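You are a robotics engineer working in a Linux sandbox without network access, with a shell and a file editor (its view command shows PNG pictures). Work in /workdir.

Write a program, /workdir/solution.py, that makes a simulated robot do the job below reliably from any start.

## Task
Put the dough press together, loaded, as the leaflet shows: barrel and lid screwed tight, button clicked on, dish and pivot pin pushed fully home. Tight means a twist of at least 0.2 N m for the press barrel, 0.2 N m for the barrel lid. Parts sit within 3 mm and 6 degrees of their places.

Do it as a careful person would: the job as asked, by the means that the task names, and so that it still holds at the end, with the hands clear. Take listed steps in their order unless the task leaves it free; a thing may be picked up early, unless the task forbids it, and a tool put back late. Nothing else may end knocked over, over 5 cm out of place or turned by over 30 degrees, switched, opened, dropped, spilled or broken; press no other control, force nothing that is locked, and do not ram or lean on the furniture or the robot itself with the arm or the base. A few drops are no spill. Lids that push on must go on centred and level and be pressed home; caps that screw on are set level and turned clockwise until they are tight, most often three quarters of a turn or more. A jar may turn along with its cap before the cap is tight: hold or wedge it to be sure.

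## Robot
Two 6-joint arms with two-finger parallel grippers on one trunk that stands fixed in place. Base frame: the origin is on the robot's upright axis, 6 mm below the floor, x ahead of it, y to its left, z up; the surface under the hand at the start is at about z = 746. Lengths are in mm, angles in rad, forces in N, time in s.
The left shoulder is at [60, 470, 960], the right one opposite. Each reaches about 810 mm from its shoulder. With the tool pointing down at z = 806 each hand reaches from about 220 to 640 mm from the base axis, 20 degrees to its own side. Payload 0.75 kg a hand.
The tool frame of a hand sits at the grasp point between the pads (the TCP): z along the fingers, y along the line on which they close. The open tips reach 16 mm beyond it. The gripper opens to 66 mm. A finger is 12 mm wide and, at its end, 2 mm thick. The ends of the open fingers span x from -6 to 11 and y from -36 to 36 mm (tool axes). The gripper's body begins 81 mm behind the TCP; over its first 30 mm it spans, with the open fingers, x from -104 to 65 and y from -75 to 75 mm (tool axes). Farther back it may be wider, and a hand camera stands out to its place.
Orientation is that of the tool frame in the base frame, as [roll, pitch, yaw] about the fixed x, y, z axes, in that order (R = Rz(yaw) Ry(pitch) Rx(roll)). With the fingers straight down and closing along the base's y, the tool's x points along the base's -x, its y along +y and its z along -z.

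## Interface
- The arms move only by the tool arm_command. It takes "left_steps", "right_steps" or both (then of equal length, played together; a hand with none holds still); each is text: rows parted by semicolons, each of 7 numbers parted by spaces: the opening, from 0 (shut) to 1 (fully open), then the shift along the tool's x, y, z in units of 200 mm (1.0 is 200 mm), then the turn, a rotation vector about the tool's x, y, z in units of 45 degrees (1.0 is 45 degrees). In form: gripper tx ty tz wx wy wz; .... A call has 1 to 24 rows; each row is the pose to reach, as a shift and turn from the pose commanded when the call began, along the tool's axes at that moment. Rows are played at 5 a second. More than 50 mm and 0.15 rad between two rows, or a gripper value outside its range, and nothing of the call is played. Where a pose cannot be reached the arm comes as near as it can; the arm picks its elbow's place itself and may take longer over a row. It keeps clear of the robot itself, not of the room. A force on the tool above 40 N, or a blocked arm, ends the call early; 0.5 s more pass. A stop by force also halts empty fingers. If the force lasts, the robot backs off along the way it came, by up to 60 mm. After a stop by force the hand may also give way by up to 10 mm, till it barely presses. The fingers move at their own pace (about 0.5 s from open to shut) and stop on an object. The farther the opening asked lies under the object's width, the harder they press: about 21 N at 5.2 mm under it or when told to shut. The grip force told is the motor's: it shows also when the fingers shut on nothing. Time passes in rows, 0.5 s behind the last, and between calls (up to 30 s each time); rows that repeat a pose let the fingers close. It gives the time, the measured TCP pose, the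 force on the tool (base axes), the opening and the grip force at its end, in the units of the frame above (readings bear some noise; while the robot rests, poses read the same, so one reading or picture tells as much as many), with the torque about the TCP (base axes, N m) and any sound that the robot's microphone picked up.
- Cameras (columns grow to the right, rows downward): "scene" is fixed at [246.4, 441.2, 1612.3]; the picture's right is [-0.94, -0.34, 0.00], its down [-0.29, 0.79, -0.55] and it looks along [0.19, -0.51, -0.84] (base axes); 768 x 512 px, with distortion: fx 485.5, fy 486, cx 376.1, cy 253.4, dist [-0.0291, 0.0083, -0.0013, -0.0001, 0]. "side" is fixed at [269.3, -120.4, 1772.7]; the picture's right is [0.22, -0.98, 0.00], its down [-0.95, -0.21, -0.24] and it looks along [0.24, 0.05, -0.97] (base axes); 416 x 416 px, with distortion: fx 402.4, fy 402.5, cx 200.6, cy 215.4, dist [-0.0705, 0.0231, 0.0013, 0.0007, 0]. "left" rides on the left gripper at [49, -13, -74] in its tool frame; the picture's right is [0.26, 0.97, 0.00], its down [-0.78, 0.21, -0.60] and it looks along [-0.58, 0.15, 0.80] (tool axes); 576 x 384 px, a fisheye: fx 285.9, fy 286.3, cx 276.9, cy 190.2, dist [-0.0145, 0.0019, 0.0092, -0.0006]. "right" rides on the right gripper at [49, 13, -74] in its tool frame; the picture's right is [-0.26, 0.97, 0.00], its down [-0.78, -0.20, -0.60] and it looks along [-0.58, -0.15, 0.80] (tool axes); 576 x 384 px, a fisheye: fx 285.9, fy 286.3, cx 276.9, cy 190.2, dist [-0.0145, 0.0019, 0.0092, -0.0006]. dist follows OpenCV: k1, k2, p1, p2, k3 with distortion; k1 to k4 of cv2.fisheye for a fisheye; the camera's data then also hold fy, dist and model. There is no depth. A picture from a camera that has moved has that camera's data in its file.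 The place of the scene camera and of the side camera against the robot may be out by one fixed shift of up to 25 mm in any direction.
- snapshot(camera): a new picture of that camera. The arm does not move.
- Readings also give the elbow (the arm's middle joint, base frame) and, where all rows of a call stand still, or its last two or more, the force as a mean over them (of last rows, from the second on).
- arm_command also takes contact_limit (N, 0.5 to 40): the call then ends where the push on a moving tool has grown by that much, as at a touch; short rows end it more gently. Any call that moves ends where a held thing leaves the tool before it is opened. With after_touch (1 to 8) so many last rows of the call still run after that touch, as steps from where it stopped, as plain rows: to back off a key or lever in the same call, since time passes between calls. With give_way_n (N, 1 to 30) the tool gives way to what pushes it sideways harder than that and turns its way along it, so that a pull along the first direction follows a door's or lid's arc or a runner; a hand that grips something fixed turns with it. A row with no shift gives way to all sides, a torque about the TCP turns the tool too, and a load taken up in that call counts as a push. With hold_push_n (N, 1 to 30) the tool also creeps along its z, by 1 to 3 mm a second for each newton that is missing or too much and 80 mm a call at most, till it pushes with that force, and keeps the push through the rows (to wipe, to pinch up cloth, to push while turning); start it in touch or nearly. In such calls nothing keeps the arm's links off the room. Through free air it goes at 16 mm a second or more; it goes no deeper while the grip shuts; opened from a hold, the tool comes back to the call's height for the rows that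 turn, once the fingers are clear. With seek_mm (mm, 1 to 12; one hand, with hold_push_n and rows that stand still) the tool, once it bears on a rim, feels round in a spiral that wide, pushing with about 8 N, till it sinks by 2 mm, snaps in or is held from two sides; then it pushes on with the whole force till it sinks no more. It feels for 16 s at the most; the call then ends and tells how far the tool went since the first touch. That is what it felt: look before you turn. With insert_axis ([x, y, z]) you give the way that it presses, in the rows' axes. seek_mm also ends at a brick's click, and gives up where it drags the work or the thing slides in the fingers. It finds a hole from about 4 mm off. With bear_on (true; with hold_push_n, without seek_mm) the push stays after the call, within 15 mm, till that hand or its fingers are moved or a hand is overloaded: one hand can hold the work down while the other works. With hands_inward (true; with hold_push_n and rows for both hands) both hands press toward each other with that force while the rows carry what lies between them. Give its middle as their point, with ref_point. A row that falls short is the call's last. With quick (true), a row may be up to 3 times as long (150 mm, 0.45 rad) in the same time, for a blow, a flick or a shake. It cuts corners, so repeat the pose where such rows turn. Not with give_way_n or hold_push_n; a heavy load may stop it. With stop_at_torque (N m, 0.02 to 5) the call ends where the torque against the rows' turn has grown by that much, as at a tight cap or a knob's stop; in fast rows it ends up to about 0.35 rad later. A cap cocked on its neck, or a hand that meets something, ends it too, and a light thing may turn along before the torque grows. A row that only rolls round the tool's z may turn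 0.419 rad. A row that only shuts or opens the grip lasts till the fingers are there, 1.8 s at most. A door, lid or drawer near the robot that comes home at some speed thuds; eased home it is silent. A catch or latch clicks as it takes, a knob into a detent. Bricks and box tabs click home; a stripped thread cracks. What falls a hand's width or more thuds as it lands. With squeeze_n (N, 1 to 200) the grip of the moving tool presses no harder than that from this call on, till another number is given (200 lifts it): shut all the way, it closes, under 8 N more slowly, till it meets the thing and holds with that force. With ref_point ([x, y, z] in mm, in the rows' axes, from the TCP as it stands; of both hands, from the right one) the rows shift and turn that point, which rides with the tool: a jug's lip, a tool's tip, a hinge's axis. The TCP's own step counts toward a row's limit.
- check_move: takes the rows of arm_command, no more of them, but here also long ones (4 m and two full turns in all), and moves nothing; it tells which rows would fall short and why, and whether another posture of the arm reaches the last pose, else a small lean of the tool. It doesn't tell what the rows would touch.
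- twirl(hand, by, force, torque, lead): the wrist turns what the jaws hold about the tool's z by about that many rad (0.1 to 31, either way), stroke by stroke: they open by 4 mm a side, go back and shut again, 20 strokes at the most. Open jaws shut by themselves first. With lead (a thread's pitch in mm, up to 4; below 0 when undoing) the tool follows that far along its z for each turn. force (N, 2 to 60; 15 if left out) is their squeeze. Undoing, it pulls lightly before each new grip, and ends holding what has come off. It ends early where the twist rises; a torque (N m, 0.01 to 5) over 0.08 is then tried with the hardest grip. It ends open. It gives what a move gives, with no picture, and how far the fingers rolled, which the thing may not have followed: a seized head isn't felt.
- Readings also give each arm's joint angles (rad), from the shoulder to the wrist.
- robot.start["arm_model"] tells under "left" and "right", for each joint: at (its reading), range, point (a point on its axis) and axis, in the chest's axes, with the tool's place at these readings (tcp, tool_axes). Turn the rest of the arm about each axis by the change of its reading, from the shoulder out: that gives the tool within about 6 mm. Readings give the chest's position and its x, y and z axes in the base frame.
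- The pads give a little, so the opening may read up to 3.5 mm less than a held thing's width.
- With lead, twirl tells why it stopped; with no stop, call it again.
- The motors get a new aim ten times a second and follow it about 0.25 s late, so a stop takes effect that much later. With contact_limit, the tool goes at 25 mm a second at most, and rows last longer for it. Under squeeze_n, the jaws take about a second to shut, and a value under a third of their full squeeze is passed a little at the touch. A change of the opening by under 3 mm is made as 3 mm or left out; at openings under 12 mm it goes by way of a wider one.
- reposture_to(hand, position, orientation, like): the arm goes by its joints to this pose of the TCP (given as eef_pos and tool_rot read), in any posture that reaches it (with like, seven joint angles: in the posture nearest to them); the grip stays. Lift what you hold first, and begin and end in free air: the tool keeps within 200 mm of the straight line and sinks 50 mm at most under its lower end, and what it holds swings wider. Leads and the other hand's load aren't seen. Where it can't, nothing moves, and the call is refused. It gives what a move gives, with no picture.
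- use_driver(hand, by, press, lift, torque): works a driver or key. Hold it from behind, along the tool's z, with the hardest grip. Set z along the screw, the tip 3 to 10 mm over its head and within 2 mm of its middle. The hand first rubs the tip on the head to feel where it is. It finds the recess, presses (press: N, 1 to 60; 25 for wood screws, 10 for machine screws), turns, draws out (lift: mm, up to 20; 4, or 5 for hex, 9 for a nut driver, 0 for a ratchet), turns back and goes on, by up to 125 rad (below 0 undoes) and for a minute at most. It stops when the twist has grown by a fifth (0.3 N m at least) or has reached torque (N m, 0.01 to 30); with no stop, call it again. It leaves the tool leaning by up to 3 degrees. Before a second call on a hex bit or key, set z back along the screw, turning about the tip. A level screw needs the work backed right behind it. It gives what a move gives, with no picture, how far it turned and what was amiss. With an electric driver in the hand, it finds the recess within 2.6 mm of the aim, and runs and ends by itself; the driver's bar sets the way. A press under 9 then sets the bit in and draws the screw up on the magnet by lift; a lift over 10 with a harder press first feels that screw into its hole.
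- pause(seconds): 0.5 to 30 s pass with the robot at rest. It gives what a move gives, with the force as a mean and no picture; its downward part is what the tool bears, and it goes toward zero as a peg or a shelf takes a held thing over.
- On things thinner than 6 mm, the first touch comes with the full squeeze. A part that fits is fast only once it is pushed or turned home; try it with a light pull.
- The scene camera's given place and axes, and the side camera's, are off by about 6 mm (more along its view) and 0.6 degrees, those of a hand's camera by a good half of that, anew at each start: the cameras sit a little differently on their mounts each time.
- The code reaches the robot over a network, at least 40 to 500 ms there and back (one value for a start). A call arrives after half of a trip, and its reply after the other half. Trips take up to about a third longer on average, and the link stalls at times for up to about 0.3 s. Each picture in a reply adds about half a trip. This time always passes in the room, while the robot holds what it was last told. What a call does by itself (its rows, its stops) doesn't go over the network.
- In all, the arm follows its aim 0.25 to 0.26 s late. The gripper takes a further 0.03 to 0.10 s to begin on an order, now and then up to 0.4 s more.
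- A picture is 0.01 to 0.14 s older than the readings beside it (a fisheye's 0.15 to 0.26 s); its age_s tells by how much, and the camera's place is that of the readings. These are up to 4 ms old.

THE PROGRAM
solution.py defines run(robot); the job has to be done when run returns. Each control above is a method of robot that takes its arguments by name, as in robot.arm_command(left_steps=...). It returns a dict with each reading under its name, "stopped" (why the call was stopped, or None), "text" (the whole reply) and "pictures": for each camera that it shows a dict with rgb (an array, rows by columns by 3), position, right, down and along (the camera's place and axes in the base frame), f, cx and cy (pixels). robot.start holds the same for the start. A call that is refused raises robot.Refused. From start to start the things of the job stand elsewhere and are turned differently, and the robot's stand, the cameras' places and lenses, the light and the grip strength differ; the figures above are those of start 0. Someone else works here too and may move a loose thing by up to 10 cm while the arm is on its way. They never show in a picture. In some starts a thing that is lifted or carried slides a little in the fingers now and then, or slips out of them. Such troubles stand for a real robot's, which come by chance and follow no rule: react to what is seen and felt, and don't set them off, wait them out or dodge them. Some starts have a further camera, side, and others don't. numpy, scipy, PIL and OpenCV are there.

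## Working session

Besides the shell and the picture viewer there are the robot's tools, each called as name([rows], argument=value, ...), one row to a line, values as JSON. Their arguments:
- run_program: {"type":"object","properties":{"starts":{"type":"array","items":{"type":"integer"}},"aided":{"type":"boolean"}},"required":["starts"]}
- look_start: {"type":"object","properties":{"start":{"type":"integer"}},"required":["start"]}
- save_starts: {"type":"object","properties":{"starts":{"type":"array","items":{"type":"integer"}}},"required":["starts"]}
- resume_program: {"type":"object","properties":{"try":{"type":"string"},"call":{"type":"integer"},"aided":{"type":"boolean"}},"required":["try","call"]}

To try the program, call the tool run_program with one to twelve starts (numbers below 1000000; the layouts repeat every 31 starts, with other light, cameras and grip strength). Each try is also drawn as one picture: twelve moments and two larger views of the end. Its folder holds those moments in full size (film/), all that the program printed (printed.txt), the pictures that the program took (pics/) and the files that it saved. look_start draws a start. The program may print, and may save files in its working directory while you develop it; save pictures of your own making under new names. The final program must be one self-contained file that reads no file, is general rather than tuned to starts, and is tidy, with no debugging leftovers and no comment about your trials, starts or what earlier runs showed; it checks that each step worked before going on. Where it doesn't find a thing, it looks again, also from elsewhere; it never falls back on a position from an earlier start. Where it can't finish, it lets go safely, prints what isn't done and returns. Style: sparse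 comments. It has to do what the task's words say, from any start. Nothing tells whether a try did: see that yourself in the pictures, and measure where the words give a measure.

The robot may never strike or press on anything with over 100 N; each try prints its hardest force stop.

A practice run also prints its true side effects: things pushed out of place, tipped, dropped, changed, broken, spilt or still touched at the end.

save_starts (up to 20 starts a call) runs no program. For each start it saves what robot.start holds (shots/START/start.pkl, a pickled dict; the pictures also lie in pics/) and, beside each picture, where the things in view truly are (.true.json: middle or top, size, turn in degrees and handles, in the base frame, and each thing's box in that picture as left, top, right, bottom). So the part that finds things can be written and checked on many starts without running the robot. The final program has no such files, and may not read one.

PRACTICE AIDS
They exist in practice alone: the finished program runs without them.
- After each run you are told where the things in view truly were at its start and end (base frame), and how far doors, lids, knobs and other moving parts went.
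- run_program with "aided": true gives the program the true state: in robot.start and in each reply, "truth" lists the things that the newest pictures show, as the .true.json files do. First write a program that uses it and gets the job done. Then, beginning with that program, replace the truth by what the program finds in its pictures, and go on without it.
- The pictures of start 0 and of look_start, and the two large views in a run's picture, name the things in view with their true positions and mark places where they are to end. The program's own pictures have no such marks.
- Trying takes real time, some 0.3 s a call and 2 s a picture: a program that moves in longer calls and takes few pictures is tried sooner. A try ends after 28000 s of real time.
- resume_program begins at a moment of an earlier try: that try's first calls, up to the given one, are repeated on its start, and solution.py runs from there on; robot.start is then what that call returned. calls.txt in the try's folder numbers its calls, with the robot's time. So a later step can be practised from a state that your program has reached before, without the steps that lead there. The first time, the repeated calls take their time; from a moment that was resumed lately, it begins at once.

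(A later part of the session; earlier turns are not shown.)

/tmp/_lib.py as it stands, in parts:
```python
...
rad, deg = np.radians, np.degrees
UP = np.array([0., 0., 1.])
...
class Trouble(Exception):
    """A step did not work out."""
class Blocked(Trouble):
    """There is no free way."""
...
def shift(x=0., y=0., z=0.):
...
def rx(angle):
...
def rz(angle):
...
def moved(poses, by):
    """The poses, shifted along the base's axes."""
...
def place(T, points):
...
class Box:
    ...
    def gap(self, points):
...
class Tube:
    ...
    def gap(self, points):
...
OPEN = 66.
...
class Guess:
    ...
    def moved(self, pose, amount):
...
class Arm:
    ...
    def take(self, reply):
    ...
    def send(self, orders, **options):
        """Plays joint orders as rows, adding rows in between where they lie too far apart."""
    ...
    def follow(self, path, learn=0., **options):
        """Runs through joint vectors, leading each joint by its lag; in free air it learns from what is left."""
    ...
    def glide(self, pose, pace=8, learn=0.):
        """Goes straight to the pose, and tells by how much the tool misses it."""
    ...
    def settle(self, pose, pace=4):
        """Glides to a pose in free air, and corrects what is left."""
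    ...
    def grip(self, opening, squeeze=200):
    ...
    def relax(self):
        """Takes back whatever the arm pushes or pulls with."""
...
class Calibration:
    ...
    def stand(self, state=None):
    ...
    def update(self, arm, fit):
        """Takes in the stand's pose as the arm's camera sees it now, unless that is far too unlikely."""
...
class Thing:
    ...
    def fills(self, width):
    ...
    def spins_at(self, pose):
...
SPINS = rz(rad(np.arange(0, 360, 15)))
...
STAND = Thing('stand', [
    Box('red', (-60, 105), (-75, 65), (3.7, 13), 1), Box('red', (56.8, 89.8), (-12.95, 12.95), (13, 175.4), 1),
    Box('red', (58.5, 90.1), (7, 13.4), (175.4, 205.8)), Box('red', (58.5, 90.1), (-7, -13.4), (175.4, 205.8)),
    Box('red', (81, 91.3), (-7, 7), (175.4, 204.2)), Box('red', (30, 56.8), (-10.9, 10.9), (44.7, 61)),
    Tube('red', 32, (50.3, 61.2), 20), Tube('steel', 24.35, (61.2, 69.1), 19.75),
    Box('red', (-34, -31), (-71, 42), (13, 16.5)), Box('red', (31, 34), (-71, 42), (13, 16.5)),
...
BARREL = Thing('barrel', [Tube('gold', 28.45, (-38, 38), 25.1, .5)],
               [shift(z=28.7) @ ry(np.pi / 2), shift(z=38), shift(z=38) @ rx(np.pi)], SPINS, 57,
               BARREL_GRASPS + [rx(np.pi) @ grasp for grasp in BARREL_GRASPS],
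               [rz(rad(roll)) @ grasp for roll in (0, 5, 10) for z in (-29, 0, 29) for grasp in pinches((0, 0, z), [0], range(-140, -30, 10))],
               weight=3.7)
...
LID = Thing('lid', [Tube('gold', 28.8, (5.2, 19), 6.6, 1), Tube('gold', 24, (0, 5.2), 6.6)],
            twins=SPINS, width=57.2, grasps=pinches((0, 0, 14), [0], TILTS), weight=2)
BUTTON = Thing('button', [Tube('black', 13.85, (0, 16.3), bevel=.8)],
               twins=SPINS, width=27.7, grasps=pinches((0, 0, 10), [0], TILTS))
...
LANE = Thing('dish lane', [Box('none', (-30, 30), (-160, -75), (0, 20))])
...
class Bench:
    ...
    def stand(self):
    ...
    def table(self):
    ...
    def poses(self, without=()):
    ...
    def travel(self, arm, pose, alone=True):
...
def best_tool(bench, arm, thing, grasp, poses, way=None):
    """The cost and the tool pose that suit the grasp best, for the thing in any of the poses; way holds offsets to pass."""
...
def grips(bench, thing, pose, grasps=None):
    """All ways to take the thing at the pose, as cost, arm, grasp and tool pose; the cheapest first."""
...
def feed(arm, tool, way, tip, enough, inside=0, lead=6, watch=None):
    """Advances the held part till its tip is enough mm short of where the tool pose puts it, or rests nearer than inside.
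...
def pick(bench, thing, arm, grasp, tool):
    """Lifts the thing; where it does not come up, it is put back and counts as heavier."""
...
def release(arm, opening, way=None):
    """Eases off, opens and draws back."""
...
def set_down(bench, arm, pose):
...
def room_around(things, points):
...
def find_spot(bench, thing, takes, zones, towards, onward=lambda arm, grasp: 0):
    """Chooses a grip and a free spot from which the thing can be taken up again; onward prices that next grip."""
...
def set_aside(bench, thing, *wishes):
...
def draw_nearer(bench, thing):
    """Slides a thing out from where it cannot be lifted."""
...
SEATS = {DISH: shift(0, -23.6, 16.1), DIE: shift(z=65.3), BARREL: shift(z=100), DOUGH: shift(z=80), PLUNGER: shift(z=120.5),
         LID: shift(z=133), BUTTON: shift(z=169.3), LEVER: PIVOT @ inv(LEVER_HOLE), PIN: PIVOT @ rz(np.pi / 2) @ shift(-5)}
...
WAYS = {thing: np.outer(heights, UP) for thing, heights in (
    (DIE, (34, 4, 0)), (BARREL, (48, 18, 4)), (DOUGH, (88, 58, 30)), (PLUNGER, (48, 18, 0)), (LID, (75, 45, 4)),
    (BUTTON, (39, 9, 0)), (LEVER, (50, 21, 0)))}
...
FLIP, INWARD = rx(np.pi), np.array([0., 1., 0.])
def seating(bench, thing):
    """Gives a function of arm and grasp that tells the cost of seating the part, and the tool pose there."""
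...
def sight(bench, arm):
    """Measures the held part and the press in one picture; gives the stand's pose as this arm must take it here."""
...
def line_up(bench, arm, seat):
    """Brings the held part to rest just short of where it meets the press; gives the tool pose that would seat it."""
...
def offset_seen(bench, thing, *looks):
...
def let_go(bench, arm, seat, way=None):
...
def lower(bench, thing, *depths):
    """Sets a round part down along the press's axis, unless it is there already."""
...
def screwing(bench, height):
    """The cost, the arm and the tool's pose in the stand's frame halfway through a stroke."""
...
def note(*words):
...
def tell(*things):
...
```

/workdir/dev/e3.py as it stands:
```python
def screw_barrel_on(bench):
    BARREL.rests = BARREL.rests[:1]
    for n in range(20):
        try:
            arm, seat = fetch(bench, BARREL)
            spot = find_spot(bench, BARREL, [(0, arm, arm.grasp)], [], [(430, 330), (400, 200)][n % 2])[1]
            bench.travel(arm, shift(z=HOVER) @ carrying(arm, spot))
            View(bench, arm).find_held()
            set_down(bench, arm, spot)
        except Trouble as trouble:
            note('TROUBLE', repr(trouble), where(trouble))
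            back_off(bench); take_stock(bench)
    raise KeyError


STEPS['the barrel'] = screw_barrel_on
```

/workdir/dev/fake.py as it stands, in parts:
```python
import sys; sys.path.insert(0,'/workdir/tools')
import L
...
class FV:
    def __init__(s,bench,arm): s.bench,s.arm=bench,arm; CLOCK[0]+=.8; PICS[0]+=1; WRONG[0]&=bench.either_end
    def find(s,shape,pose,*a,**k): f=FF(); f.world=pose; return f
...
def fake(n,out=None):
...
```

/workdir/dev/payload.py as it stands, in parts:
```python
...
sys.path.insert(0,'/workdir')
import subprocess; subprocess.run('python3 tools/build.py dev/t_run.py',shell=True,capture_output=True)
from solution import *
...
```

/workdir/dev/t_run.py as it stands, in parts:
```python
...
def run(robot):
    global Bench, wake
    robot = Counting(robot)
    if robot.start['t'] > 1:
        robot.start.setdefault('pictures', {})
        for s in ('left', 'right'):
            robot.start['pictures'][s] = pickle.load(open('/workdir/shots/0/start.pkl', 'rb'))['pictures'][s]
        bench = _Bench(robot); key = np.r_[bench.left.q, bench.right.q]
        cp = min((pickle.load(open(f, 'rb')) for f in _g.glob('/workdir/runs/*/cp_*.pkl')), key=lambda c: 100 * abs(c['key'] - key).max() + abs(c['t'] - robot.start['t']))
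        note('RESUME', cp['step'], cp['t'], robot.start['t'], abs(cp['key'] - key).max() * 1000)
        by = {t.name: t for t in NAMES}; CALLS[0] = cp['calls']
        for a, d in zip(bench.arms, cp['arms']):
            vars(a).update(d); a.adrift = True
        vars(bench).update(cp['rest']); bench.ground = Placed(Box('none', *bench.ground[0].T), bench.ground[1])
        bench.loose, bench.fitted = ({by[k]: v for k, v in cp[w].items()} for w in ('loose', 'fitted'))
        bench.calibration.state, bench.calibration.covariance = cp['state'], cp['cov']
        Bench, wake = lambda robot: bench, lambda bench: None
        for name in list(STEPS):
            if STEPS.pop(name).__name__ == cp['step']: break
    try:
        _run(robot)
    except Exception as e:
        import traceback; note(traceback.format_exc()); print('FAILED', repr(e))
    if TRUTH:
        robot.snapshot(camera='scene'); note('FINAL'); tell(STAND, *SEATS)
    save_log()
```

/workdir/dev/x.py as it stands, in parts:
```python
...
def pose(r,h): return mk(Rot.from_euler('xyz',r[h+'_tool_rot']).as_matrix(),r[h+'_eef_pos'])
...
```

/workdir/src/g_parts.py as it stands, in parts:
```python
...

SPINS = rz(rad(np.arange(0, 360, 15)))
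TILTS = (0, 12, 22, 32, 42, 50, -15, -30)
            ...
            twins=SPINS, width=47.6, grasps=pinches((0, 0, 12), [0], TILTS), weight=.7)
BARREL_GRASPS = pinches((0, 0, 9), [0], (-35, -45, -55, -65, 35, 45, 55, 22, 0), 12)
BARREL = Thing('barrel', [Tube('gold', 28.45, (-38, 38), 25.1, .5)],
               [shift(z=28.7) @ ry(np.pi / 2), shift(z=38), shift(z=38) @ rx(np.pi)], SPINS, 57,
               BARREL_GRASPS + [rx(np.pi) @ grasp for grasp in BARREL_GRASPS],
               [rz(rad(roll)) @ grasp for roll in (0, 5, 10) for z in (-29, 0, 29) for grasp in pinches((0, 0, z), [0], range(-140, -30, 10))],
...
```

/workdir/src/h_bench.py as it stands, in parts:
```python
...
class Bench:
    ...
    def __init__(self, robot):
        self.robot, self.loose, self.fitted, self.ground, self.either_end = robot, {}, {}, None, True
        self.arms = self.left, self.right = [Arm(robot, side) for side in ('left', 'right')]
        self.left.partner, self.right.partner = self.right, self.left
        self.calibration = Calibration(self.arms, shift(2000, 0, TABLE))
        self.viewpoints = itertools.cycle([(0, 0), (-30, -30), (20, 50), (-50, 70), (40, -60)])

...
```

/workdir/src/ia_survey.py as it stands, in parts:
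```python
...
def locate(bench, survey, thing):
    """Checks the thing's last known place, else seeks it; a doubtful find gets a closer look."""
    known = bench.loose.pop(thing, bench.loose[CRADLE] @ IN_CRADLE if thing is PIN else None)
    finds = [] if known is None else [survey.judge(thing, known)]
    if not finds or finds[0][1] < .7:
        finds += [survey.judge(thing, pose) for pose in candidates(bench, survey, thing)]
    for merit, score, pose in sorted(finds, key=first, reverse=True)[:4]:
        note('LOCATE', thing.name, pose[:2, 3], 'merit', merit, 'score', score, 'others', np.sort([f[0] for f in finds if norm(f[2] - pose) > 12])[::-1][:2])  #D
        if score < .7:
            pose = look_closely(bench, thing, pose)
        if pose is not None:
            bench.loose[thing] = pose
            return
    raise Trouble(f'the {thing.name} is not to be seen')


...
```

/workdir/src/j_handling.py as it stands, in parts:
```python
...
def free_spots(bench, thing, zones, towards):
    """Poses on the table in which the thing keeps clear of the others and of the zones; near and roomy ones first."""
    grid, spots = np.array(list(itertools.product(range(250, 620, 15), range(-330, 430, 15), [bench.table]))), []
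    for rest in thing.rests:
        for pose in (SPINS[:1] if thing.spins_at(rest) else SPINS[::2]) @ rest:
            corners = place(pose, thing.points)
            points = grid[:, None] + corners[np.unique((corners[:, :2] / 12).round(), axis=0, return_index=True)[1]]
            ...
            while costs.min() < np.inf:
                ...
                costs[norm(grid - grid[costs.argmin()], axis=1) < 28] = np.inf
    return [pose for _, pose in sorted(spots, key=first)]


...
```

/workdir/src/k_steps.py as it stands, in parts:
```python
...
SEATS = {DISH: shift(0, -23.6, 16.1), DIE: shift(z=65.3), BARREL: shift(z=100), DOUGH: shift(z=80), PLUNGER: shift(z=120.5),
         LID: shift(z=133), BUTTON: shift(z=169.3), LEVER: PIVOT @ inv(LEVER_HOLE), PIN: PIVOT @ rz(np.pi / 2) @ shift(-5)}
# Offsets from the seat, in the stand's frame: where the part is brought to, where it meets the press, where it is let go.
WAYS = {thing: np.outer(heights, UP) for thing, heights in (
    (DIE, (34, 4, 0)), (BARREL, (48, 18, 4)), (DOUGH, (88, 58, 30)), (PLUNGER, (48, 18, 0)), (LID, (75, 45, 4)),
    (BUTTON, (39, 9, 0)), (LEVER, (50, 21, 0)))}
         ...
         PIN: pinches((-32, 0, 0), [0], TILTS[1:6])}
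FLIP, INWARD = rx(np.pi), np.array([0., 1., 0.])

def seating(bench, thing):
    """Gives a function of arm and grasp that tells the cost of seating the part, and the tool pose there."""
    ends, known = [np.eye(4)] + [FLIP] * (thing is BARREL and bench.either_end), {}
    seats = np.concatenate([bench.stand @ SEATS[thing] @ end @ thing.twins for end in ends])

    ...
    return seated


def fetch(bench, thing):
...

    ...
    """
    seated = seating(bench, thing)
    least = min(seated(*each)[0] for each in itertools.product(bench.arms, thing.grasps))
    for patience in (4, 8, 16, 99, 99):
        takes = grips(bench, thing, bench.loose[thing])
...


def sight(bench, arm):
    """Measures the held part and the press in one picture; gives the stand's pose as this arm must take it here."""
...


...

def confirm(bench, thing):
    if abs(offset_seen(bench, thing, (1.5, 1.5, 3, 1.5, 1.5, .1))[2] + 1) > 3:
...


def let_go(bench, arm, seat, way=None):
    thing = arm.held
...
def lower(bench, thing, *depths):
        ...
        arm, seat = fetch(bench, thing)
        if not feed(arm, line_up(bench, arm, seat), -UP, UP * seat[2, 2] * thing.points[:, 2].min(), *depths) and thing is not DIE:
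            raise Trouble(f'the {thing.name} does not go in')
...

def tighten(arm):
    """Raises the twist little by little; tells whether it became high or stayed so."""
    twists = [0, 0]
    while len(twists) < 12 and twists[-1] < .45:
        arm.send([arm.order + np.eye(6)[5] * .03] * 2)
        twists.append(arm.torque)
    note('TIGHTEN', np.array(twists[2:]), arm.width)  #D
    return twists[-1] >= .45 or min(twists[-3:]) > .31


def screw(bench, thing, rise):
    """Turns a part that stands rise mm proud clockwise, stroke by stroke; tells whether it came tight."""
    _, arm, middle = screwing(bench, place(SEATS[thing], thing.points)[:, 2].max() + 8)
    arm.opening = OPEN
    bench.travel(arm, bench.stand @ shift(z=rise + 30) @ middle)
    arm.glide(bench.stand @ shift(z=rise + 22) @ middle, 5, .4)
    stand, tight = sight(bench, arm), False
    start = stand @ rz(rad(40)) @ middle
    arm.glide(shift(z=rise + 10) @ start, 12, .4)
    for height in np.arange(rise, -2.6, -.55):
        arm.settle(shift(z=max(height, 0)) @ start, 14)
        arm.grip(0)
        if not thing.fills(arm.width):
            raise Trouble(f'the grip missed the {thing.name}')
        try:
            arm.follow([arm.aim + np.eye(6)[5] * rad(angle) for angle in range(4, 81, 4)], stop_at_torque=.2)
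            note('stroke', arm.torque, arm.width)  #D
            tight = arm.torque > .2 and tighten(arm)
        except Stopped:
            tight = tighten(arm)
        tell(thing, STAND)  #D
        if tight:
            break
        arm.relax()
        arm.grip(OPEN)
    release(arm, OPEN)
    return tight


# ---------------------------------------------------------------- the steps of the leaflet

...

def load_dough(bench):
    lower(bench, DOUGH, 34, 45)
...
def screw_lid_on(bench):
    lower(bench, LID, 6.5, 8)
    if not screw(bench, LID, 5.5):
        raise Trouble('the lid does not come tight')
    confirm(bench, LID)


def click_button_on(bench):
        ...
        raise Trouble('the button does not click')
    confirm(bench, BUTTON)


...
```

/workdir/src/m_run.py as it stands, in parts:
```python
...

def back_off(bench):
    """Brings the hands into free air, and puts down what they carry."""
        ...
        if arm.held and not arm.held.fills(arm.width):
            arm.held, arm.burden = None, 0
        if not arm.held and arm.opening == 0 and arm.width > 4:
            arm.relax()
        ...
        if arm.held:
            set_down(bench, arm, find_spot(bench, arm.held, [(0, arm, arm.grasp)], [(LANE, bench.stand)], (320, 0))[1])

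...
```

```bash
cd /workdir
python3 tools/pr.py 036_start12 barrel 302 353 | grep -vE "grip \w+ 66|^3[12][0-9]" | cut -c1-170 | head -30
```

```text
302 fit ['stand'] score 0.87 n 301 moved [1.02 -0.4 0.] [0.03 -0.2 -0.38]
302 fit ['barrel'] score 0.86 n 142 moved [-1.24 1.03 5.67] [-0.07 -0.01 -0.]
302 SEEN barrel [-0.6 -1.5 5.7] [0 -0.1 0] 0.9 T:barrel [0.1 -0.7 107] yaw -153 tilt 0 [69 145] T:stand [399.7 78.8 734] -108 tilt 0
304 travel left [398.3 81.5 916.5] q [-0.9 0.6 1.1 0 1.3 0.9] vias 1 miss [1.3 0.8 1] w 65.9 
305l [398.3 81.5 908.5] m[0.3 0.7 0.6] F[1.5 -1 2.6] 
306 fit ['stand'] score 0.67 n 281 moved [-0.5 1.04 6.14] [-0.1 0.12 0.05]
307l [398.1 82.7 902.6] m[-0.9 0.6 -3.6] F[-5.6 6.1 -0.5] 
308l [398.1 82.7 892.6] m[0.3 -0.9 2.2] F[0.1 -1.9 3.6] 
309l [398.1 82.7 892.6] m[-0.3 0.3 -0.7] F[1.9 -2.9 2.7] 
330l [398.1 82.7 890.4] m[-0.5 0.4 1.5] F[8.1 -9.7 -0.7] 
331 grip left 0 56.2 32.2 
332 stroke -0.1 56.2 T:barrel [0.1 -0.7 104] yaw 174 tilt 0 [66 142] T:stand [399.7 78.8 734] -108 tilt 0
335l [398.1 82.7 889.9] m[-0.8 -1.5 -0.2] F[1.4 -1.3 2.9] 
336 grip left 0 57 31.9 
337 STOP stopped in row 21 (left hand): the torque grew by the amount asked; the commanded pose is now the measured one
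347 TIGHTEN [-0.1 -0.1 -0.1 -0 -0.1 -0.1 -0.3 -0.7 -0.9 -1] 57 T:barrel [0.6 0.2 103] yaw 83 tilt 0 [65 141] T:stand [398.1 78.7 734] -109 tilt 0
350l [398.1 82.7 889.3] m[1.1 -1.4 12.1] F[-1.8 2.5 1.6] 
351l [398.1 82.7 889.3] m[1.1 -1.3 8] F[-6.2 7.1 -1.1] 
352l [398.1 82.7 889.3] m[-0.2 0.5 3] F[-8 8.7 -1.4] 
353 grip left 0 0 24.7 
353 TROUBLE Trouble('the grip missed the barrel') screw_barrel_on>screw
```

```bash
cd /workdir
cat > /tmp/e.py <<'E'
import sys; sys.path.insert(0,'/workdir/tools'); from ed import ed
ed('g_parts',"35, 45, 55, 22, 0), 12)","35, 45, 55), 12)")
ed('j_handling',("    for rest in thing.rests:","    return [pose for _"),
'''    for pose in (SPINS[:1] if thing.spins_at(thing.rests[0]) else SPINS[::2]) @ thing.rests[0]:
        corners = place(pose, thing.points)
        points = grid[:, None] + corners[np.unique((corners[:, :2] / 12).round(), axis=0, return_index=True)[1]]
        room = room_around([*bench.poses([thing]).items(), *zones], points)
        costs = norm(grid[:, :2] - towards, axis=1) + 5 * np.maximum(38 - room, 0)
        costs[(room < 14) | (bench.ground.gap(points).max(1) > 8)] = np.inf
        while costs.min() < np.inf:
            spots.append((costs.min(), moved(pose, grid[costs.argmin()])))
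            costs[norm(grid - grid[costs.argmin()], axis=1) < 28] = np.inf
''')
ed('h_bench',"self.ground, self.either_end = robot, {}, {}, None, True","self.ground, self.wrong_ends = robot, {}, {}, None, []")
ed('ia_survey',"            bench.loose[thing] = pose\n","            turned = thing is BARREL and known is not None and pose[:3, 2] @ known[:3, 2] < 0\n            bench.loose[thing] = pose @ FLIP if turned else pose\n")
ed('g_parts',"SPINS = rz(","FLIP = rx(np.pi)\nSPINS = rz(","shift(z=38) @ rx(np.pi)]","shift(z=38) @ FLIP]","[rx(np.pi) @ grasp","[FLIP @ grasp")
ed('m_run',"            arm.held, arm.burden = None, 0\n","            bench.loose[arm.held] = fallen(bench, arm.held, arm.tool() @ arm.hold)\n            arm.held, arm.burden = None, 0\n",
"def back_off(",'''def fallen(bench, thing, pose):
    return moved(pose, UP * (bench.table - place(pose, thing.points)[:, 2].min()))


def back_off(''',
"            set_down(bench, arm, find_spot(bench, arm.held, [(0, arm, arm.grasp)], [(LANE, bench.stand)], (320, 0))[1])","            put_by(bench, arm)")
ed('k_steps',"FLIP, INWARD = rx(np.pi), np.array([0., 1., 0.])","INWARD = np.array([0., 1., 0.])",
"LID: shift(z=133)","LID: shift(z=131.7)","(LID, (75, 45, 4))","(LID, (76, 46, 5))",
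("    ends, known = ","def sight"),
'''    ends = [end for end in (np.eye(4), FLIP) if end[2, 2] not in bench.wrong_ends[-1:]] if thing is BARREL else [np.eye(4)]
    seats, way = np.concatenate([bench.stand @ SEATS[thing] @ end @ thing.twins for end in ends]), WAYS[thing] @ bench.stand[:3, :3].T
    known = {(arm, id(grasp)): best_tool(bench, arm, thing, grasp, seats, way) for arm, grasp in itertools.product(bench.arms, thing.grasps)}
    return lambda arm, grasp: known[arm, id(grasp)], min(map(first, known.values()))


def handy(bench, thing):
    """What a spot on the table should be like to bring the part from there to its seat."""
    seated, least = seating(bench, thing)
    return [(LANE, bench.stand)], (320, 0), lambda *grip: 2 * (seated(*grip)[0] - least) if least < np.inf else 0


def put_by(bench, arm):
    takes, wishes = [(0, arm, arm.grasp)], handy(bench, arm.held)
    try:
        _, spot = find_spot(bench, arm.held, takes, *wishes)
    except Blocked:
        _, spot = find_spot(bench, arm.held, takes, *wishes[:2])
    set_down(bench, arm, spot)


def fetch(bench, thing):
    """Picks the part up with a grasp that suits its seat, if need be by way of a better place on the table.

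    Gives the arm, and the seat turned as suits that arm.
    """
    seated, least = seating(bench, thing)
    for patience in (4, 8, 16, 99, 99):
        takes = grips(bench, thing, bench.loose[thing])
        cost, *take = min(((cost + 2 * seated(*take[:2])[0], *take) for cost, *take in takes), key=first, default=[np.inf])
        if cost < 2 * least + patience:
            arm, grasp, _ = take
            note('FETCH', thing.name, arm.side, 'tilt', deg(np.arctan2(grasp[2, 0], -grasp[2, 2])), 'cost', cost, 'seat', seated(arm, grasp)[0], least)  #D
            pick(bench, thing, *take)
            return arm, inv(bench.stand) @ seated(arm, grasp)[1] @ inv(grasp)
        try:
            if takes:
                set_aside(bench, thing, *handy(bench, thing))
            else:
                draw_nearer(bench, thing)
        except Blocked:
            if cost == np.inf or thing not in bench.loose:
                raise
    raise Blocked(f'no way to bring the {thing.name} to its place')


''',
'that tells the cost of seating the part, and the tool pose there."""','that tells the cost and the tool pose of seating the part; and the least cost."""',
("def tighten","# ---------------------------------------------------------------- the steps"),
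'''def tighten(arm):
    """Raises the twist little by little; tells whether it became high or stayed so."""
    twists = []
    for least in (-1, 0, .1, .15, .2, .2, .2):
        arm.send([arm.order + np.eye(6)[5] * .03] * 2)
        twists.append(arm.torque)
        if not least < arm.torque < .45:
            break
    note('TIGHTEN', np.array(twists), arm.width)  #D
    return arm.torque >= .45 or min(twists[-3:]) > .32


def rise_of(bench, thing):
    return offset_seen(bench, thing, (1, 1, 5, 1, 1, .1))[2]


def screw(bench, thing):
    """Turns a part clockwise, in strokes that keep the fingers off the column; tells whether it came tight."""
    seat, rise = bench.fitted[thing], np.clip(rise_of(bench, thing), 0, 9)
    _, arm, middle = screwing(bench, place(seat, thing.points)[:, 2].max() + 7)
    arm.opening = OPEN
    bench.travel(arm, bench.stand @ shift(z=rise + 30) @ middle)
    arm.glide(bench.stand @ shift(z=rise + 22) @ middle, 5, .4)
    try:
        bench.fitted[thing] = moved(seat, rise * UP)
        start, tight = sight(bench, arm) @ rz(rad(40)) @ middle, False
    finally:
        bench.fitted[thing] = seat
    arm.glide(shift(z=rise + 10) @ start, 12, .4)
    for height in np.arange(rise, -2.6, -.55):
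        arm.settle(shift(z=max(height, 0)) @ start, 14)
        arm.grip(0)
        if not thing.fills(arm.width):
            raise Trouble(f'the grip missed the {thing.name}')
        try:
            arm.follow([arm.aim + np.eye(6)[5] * rad(angle) for angle in range(4, 73, 4)], stop_at_torque=.24)
            note('stroke', arm.torque, arm.width)  #D
            tight = arm.torque > .2 and tighten(arm)
        except Stopped:
            tight = tighten(arm)
        tell(thing, STAND)  #D
        if tight:
            break
        arm.relax()
        arm.grip(OPEN)
    release(arm, OPEN)
    if tight and rise_of(bench, thing) > 1.5:
        raise Trouble(f'the {thing.name} is not screwed home')
    return tight


''',
("def screw_barrel_on","def load_dough"),
'''def screw_barrel_on(bench):
    """Only one end takes the thread; where the barrel slides right down or turns freely, it is turned over."""
    for _ in range(3):
        if BARREL not in bench.fitted:
            arm, seat = fetch(bench, BARREL)
            tool, foot = line_up(bench, arm, seat), -38 * seat[2, 2] * UP
            if not feed(arm, tool, -UP, foot, 2.5, 12):
                raise Trouble('the barrel does not go on')
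            if (arm.tool() - tool)[2, 3] < 3 and len(bench.wrong_ends) != 1 and feed(arm, arm.haven, UP, foot, 6):
                bench.wrong_ends.append(np.sign(seat[2, 2]))
                put_by(bench, arm)
                continue
            let_go(bench, arm, seat)
        if screw(bench, BARREL):
            return
        seat = bench.fitted.pop(BARREL)
        bench.loose[BARREL] = bench.stand @ seat
        bench.wrong_ends.append(np.sign(seat[2, 2]))
    raise Trouble('the barrel does not come tight')


''',
"    lower(bench, LID, 6.5, 8)\n    if not screw(bench, LID, 5.5):\n        raise Trouble('the lid does not come tight')\n    confirm(bench, LID)\n",
"    lower(bench, LID, 7.5, 9)\n    if not screw(bench, LID):\n        raise Trouble('the lid does not come tight')\n",
"    confirm(bench, BUTTON)\n","",
("def confirm","def let_go"),"",
"-UP, UP * seat[2, 2] * thing.points[:, 2].min(), *depths)","-UP, 0 * UP, *depths)")
ed('l_stand',"            seated = seating(bench, thing)\n            least = min(seated(*each)[0] for each in itertools.product(bench.arms, thing.grasps))\n","            seated, least = seating(bench, thing)\n")
ed('dev/fake.py',"WRONG[0]&=bench.either_end","WRONG[0]&=not bench.wrong_ends")
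ed('dev/t_run.py',"vars(bench).update(cp['rest'])","cp['rest'].pop('either_end', 0); vars(bench).update(cp['rest'])")
E
python3 /tmp/e.py; time python3 dev/plan_all.py 2>&1 | sed -E 's/(dis|die|dou|plu|but|pin|lid)\([^)]*\) ?//g' | cut -c1-170
```

```text
1 ok 5+8s sim 732 [410  75 -64] S ~lev T . ~die bar(l-55 1.1) ~bar bar(l-135 0.7) ~lev lev(l-22 0.2) 
0 ok 10+11s sim 816 [410  45 -92] S ~die ~bar ~lid S T . ~bar bar(r-125 3.4) ~bar ~bar bar(r55 3.4) ~lid lev(r-32 0.5) 
2 ok 2+11s sim 762 [410  45 -54] T ~die ~plu . <bar bar(l55 1.1) ~bar bar(l-115 1.5) <lev ~lev lev(l-12 0.1) 
3 ok 2+9s sim 700 [390  75 -90] T ~plu ~but . bar(l-135 0.7) ~bar bar(l65 1.4) ~lid <lev lev(l-42 1.0) 
4 ok 2+9s sim 721 [ 409   62 -101] S ~lid ~but . <bar bar(l-125 1.0) ~bar bar(l45 0.7) ~lid <lev lev(r-32 0.4) 
5 ok 5+8s sim 784 [417  55 -41] S ~but S ~bar S . bar(l125 1.1) ~bar bar(l45 0.7) ~lev lev(l-12 0.1) 
6 ok 3+9s sim 758 [390  45 -47] T ~die ~bar . ~plu bar(l-125 1.1) ~bar bar(l45 0.7) ~lev lev(l-12 0.1) 
7 no place to move the lever to @lay_lever_in>fetch>set_aside>find_spot 3+9s sim 613 [410  45 -53] T ~bar ~lid . bar(l45 0.7) ~bar bar(l-135 0.7) <lev
9 ok 3+8s sim 652 [368 -24 -98] S S . <bar bar(l45 0.7) ~bar bar(l-135 0.7) lev(r-22 0.2) 
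8 ok 16+9s sim 864 [390  15 -74] S ~lev S ~lid ~but T ~bar ~plu . bar(l-135 0.7) ~bar bar(l45 0.7) ~lev lev(r30 0.4) 
10 ok 3+7s sim 672 [390  15 -73] T ~dis ~plu . bar(l-125 1.1) ~bar bar(l45 0.7) lev(r30 0.4) 
11 ok 4+6s sim 679 [390 -15 -73] T ~dis ~die ~plu . bar(l45 0.7) ~bar bar(l-135 0.7) lev(r-22 0.2) 
12 ok 7+12s sim 797 [ 396   67 -125] S ~die ~bar ~lid S ~plu ~lid . bar(l-125 1.0) ~bar bar(l-55 1.0) ~lid lev(r-32 0.3) 
13 ok 4+15s sim 732 [410  45 -66] T ~dis ~die ~plu . <bar bar(r55 1.4) ~bar bar(r-125 1.4) <lev lev(r-42 1.7) 
14 ok 4+10s sim 815 [413  81 -52] S ~plu S ~die ~bar . ~but bar(l55 1.1) ~bar bar(l-135 0.7) <lev ~lev lev(l-32 0.3) 
15 ok 7+10s sim 821 [360  36 -53] T ~dis ~lid ~but S ~bar ~plu . bar(r-135 0.7) ~bar bar(r45 0.7) <lev lev(r30 1.2) 
16 ok 3+7s sim 685 [375   1 -41] T S ~plu . bar(l45 0.7) ~bar bar(l-135 0.7) lev(r30 1.3) 
18 no way to bring the barrel to its place @screw_barrel_on>fetch 1+5s sim 250 [422  80 -46] S . <bar <bar <bar <bar <bar
19 ok 7+9s sim 824 [372  28 -44] T ~dis ~die ~plu S ~bar S . bar(l45 0.7) ~bar bar(l-125 1.0) ~lev lev(l-12 0.1) 
17 ok 4+23s sim 744 [ 390   15 -101] T ~die ~bar ~lid . ~bar bar(r-125 2.1) ~bar ~bar bar(r55 2.1) lev(r-22 0.2) 
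20 no place to move the lever to @lay_lever_in>fetch>set_aside>find_spot 4+7s sim 657 [428  83 -31] T ~bar ~plu ~but S ~die . bar(l-135 0.7) ~bar bar(l55 1.0) 
21 ok 4+8s sim 746 [390  45 -44] T ~bar ~lid ~lev . bar(l-135 0.7) ~bar bar(l45 0.7) ~lev lev(l-12 0.1) 
23 ok 2+8s sim 682 [410  45 -30] T ~plu . bar(l45 0.7) ~bar bar(l-125 1.0) ~lev lev(l-12 0.1) 
22 ok 8+8s sim 812 [429  85 -26] T ~bar ~but S ~plu S . bar(l45 0.7) ~bar bar(l-125 1.0) ~lev lev(l-12 0.1) 
24 ok 1+12s sim 662 [ 405   86 -128] . ~die bar(l-125 1.0) ~bar bar(l45 0.7) ~plu ~lid lev(r-32 0.6) 
25 ok 4+9s sim 747 [368  31 -47] T ~die ~bar S . bar(l-135 0.7) ~bar bar(l45 0.7) ~lev lev(l-12 0.1) 
27 ok 1+8s sim 645 [409  45 -34] S . bar(l125 1.1) ~bar bar(l45 0.7) ~lev lev(l-12 0.1) 
26 ok 7+9s sim 751 [ 352   46 -115] S T ~die ~but S S . bar(l45 0.7) ~bar bar(l-125 1.0) lev(r-22 0.2) 
29 ok 9+9s sim 669 [ 388   81 -123] T ~plu ~lid S . bar(l45 0.7) ~bar bar(l-125 1.0) lev(r-32 0.4) 
28 ok 16+7s sim 761 [439  81 -81] S ~dis ~lev T S . ~plu bar(l45 0.7) ~bar bar(l-125 1.0) lev(l-0 0.6) 
30 ok 4+7s sim 673 [390  45 -78] S ~dis T . bar(l-135 0.7) ~bar bar(l45 0.7) lev(r30 0.6) 
real	3m46.923s
user	7m20.290s
sys	0m0.669s
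```

```bash
cd /workdir && cp v/m.png v/plan.png && python3 tools/build.py dev/t_run.py
```

```text
2251 lines
```

resume_program(try="036_start4", call=203, aided=true)

```text
start 4: the program ran to its end; ended at 1659 s after 691 calls; force stops 0; side effects: none; picture: runs/039_start4/film.png
truly, at the start (base frame, mm): dough press stand middle [474.0, 119.0, 835.0], turned -156.0 degrees; catch dish middle [423.0, 331.0, 740.0], turned 158.0 degrees; noodle die middle [318.0, 210.0, 739.0], turned 140.0 degrees; dough roll middle [557.0, 281.0, 757.0], turned -96.0 degrees; plunger middle [332.0, -106.0, 760.0], turned 17.0 degrees; press lever middle [610.0, -126.0, 743.0], turned -89.0 degrees; pivot pin middle [327.0, -196.0, 746.0], turned -101.0 degrees; press barrel middle [648.0, 35.0, 761.0], turned -93.0 degrees; barrel lid middle [464.0, -76.0, 741.0], turned 65.0 degrees; thrust button middle [377.0, -46.0, 740.0], turned 82.0 degrees; pin cradle middle [324.0, -197.0, 740.0], turned -100.0 degrees; dough saucer middle [557.0, 281.0, 738.0], turned -96.0 degrees
truly, at the end (base frame, mm): dough press stand middle [393.0, 38.0, 835.0], turned -105.0 degrees; catch dish middle [382.0, 63.0, 755.0], turned 75.0 degrees; noodle die middle [404.0, 58.0, 804.0], turned -105.0 degrees; dough roll middle [401.0, 57.0, 831.0], turned -169.0 degrees; plunger middle [404.0, 58.0, 880.0], turned 1.0 degrees; press lever middle [500.0, 178.0, 742.0], turned -67.0 degrees; pivot pin middle [327.0, -196.0, 746.0], turned -101.0 degrees; press barrel middle [403.0, 59.0, 832.0], turned 33.0 degrees; barrel lid middle [403.0, 59.0, 874.0], turned 110.0 degrees; thrust button middle [404.0, 58.0, 909.0], turned -54.0 degrees; pink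 tray middle [339.0, -550.0, 747.0], turned -96.0 degrees; blue tiffin tin middle [547.0, -478.0, 753.0], turned -6.0 degrees; folded teal t-shirt middle [560.0, 522.0, 761.0]; folded grey t-shirt middle [554.0, 517.0, 741.0]; dough saucer middle [557.0, 281.0, 738.0], turned -96.0 degrees; tiffin lid middle [529.0, -637.0, 746.0], turned -96.0 degrees
Gave up because the lever is not where it was. Not done: the lever, the pin.
```

View /workdir/v/plan.png

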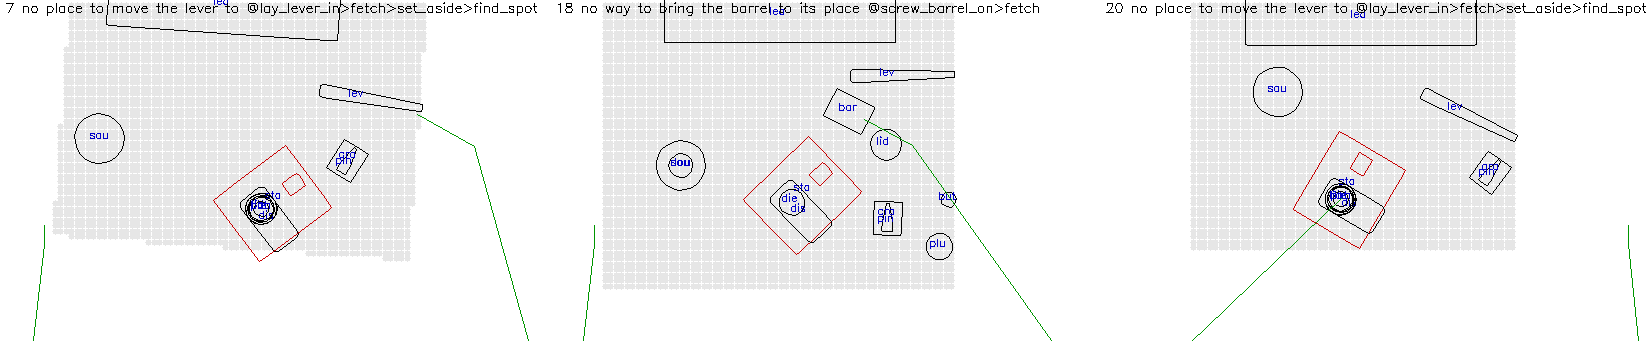

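```bash
cd /workdir && wc -l src/* && ls runs | tail -20
```

```text
   115 src/a_math.py
   215 src/b_solids.py
    39 src/c_hand.py
   222 src/d_track.py
   189 src/e_arm.py
    55 src/f_calibration.py
    88 src/g_parts.py
   101 src/h_bench.py
    98 src/i_sight.py
   155 src/ia_survey.py
   224 src/j_handling.py
   337 src/k_steps.py
   186 src/l_stand.py
    74 src/m_run.py
    80 src/y_debug.py
  2178 total
030_start2
031_start2
032_start2
033_start2
034_start2
035_start0
035_start11
035_start12
035_start4
035_start8
035_start9
036_start0
036_start11
036_start12
036_start4
036_start8
036_start9
037_start4
038_start4
039_start4
```

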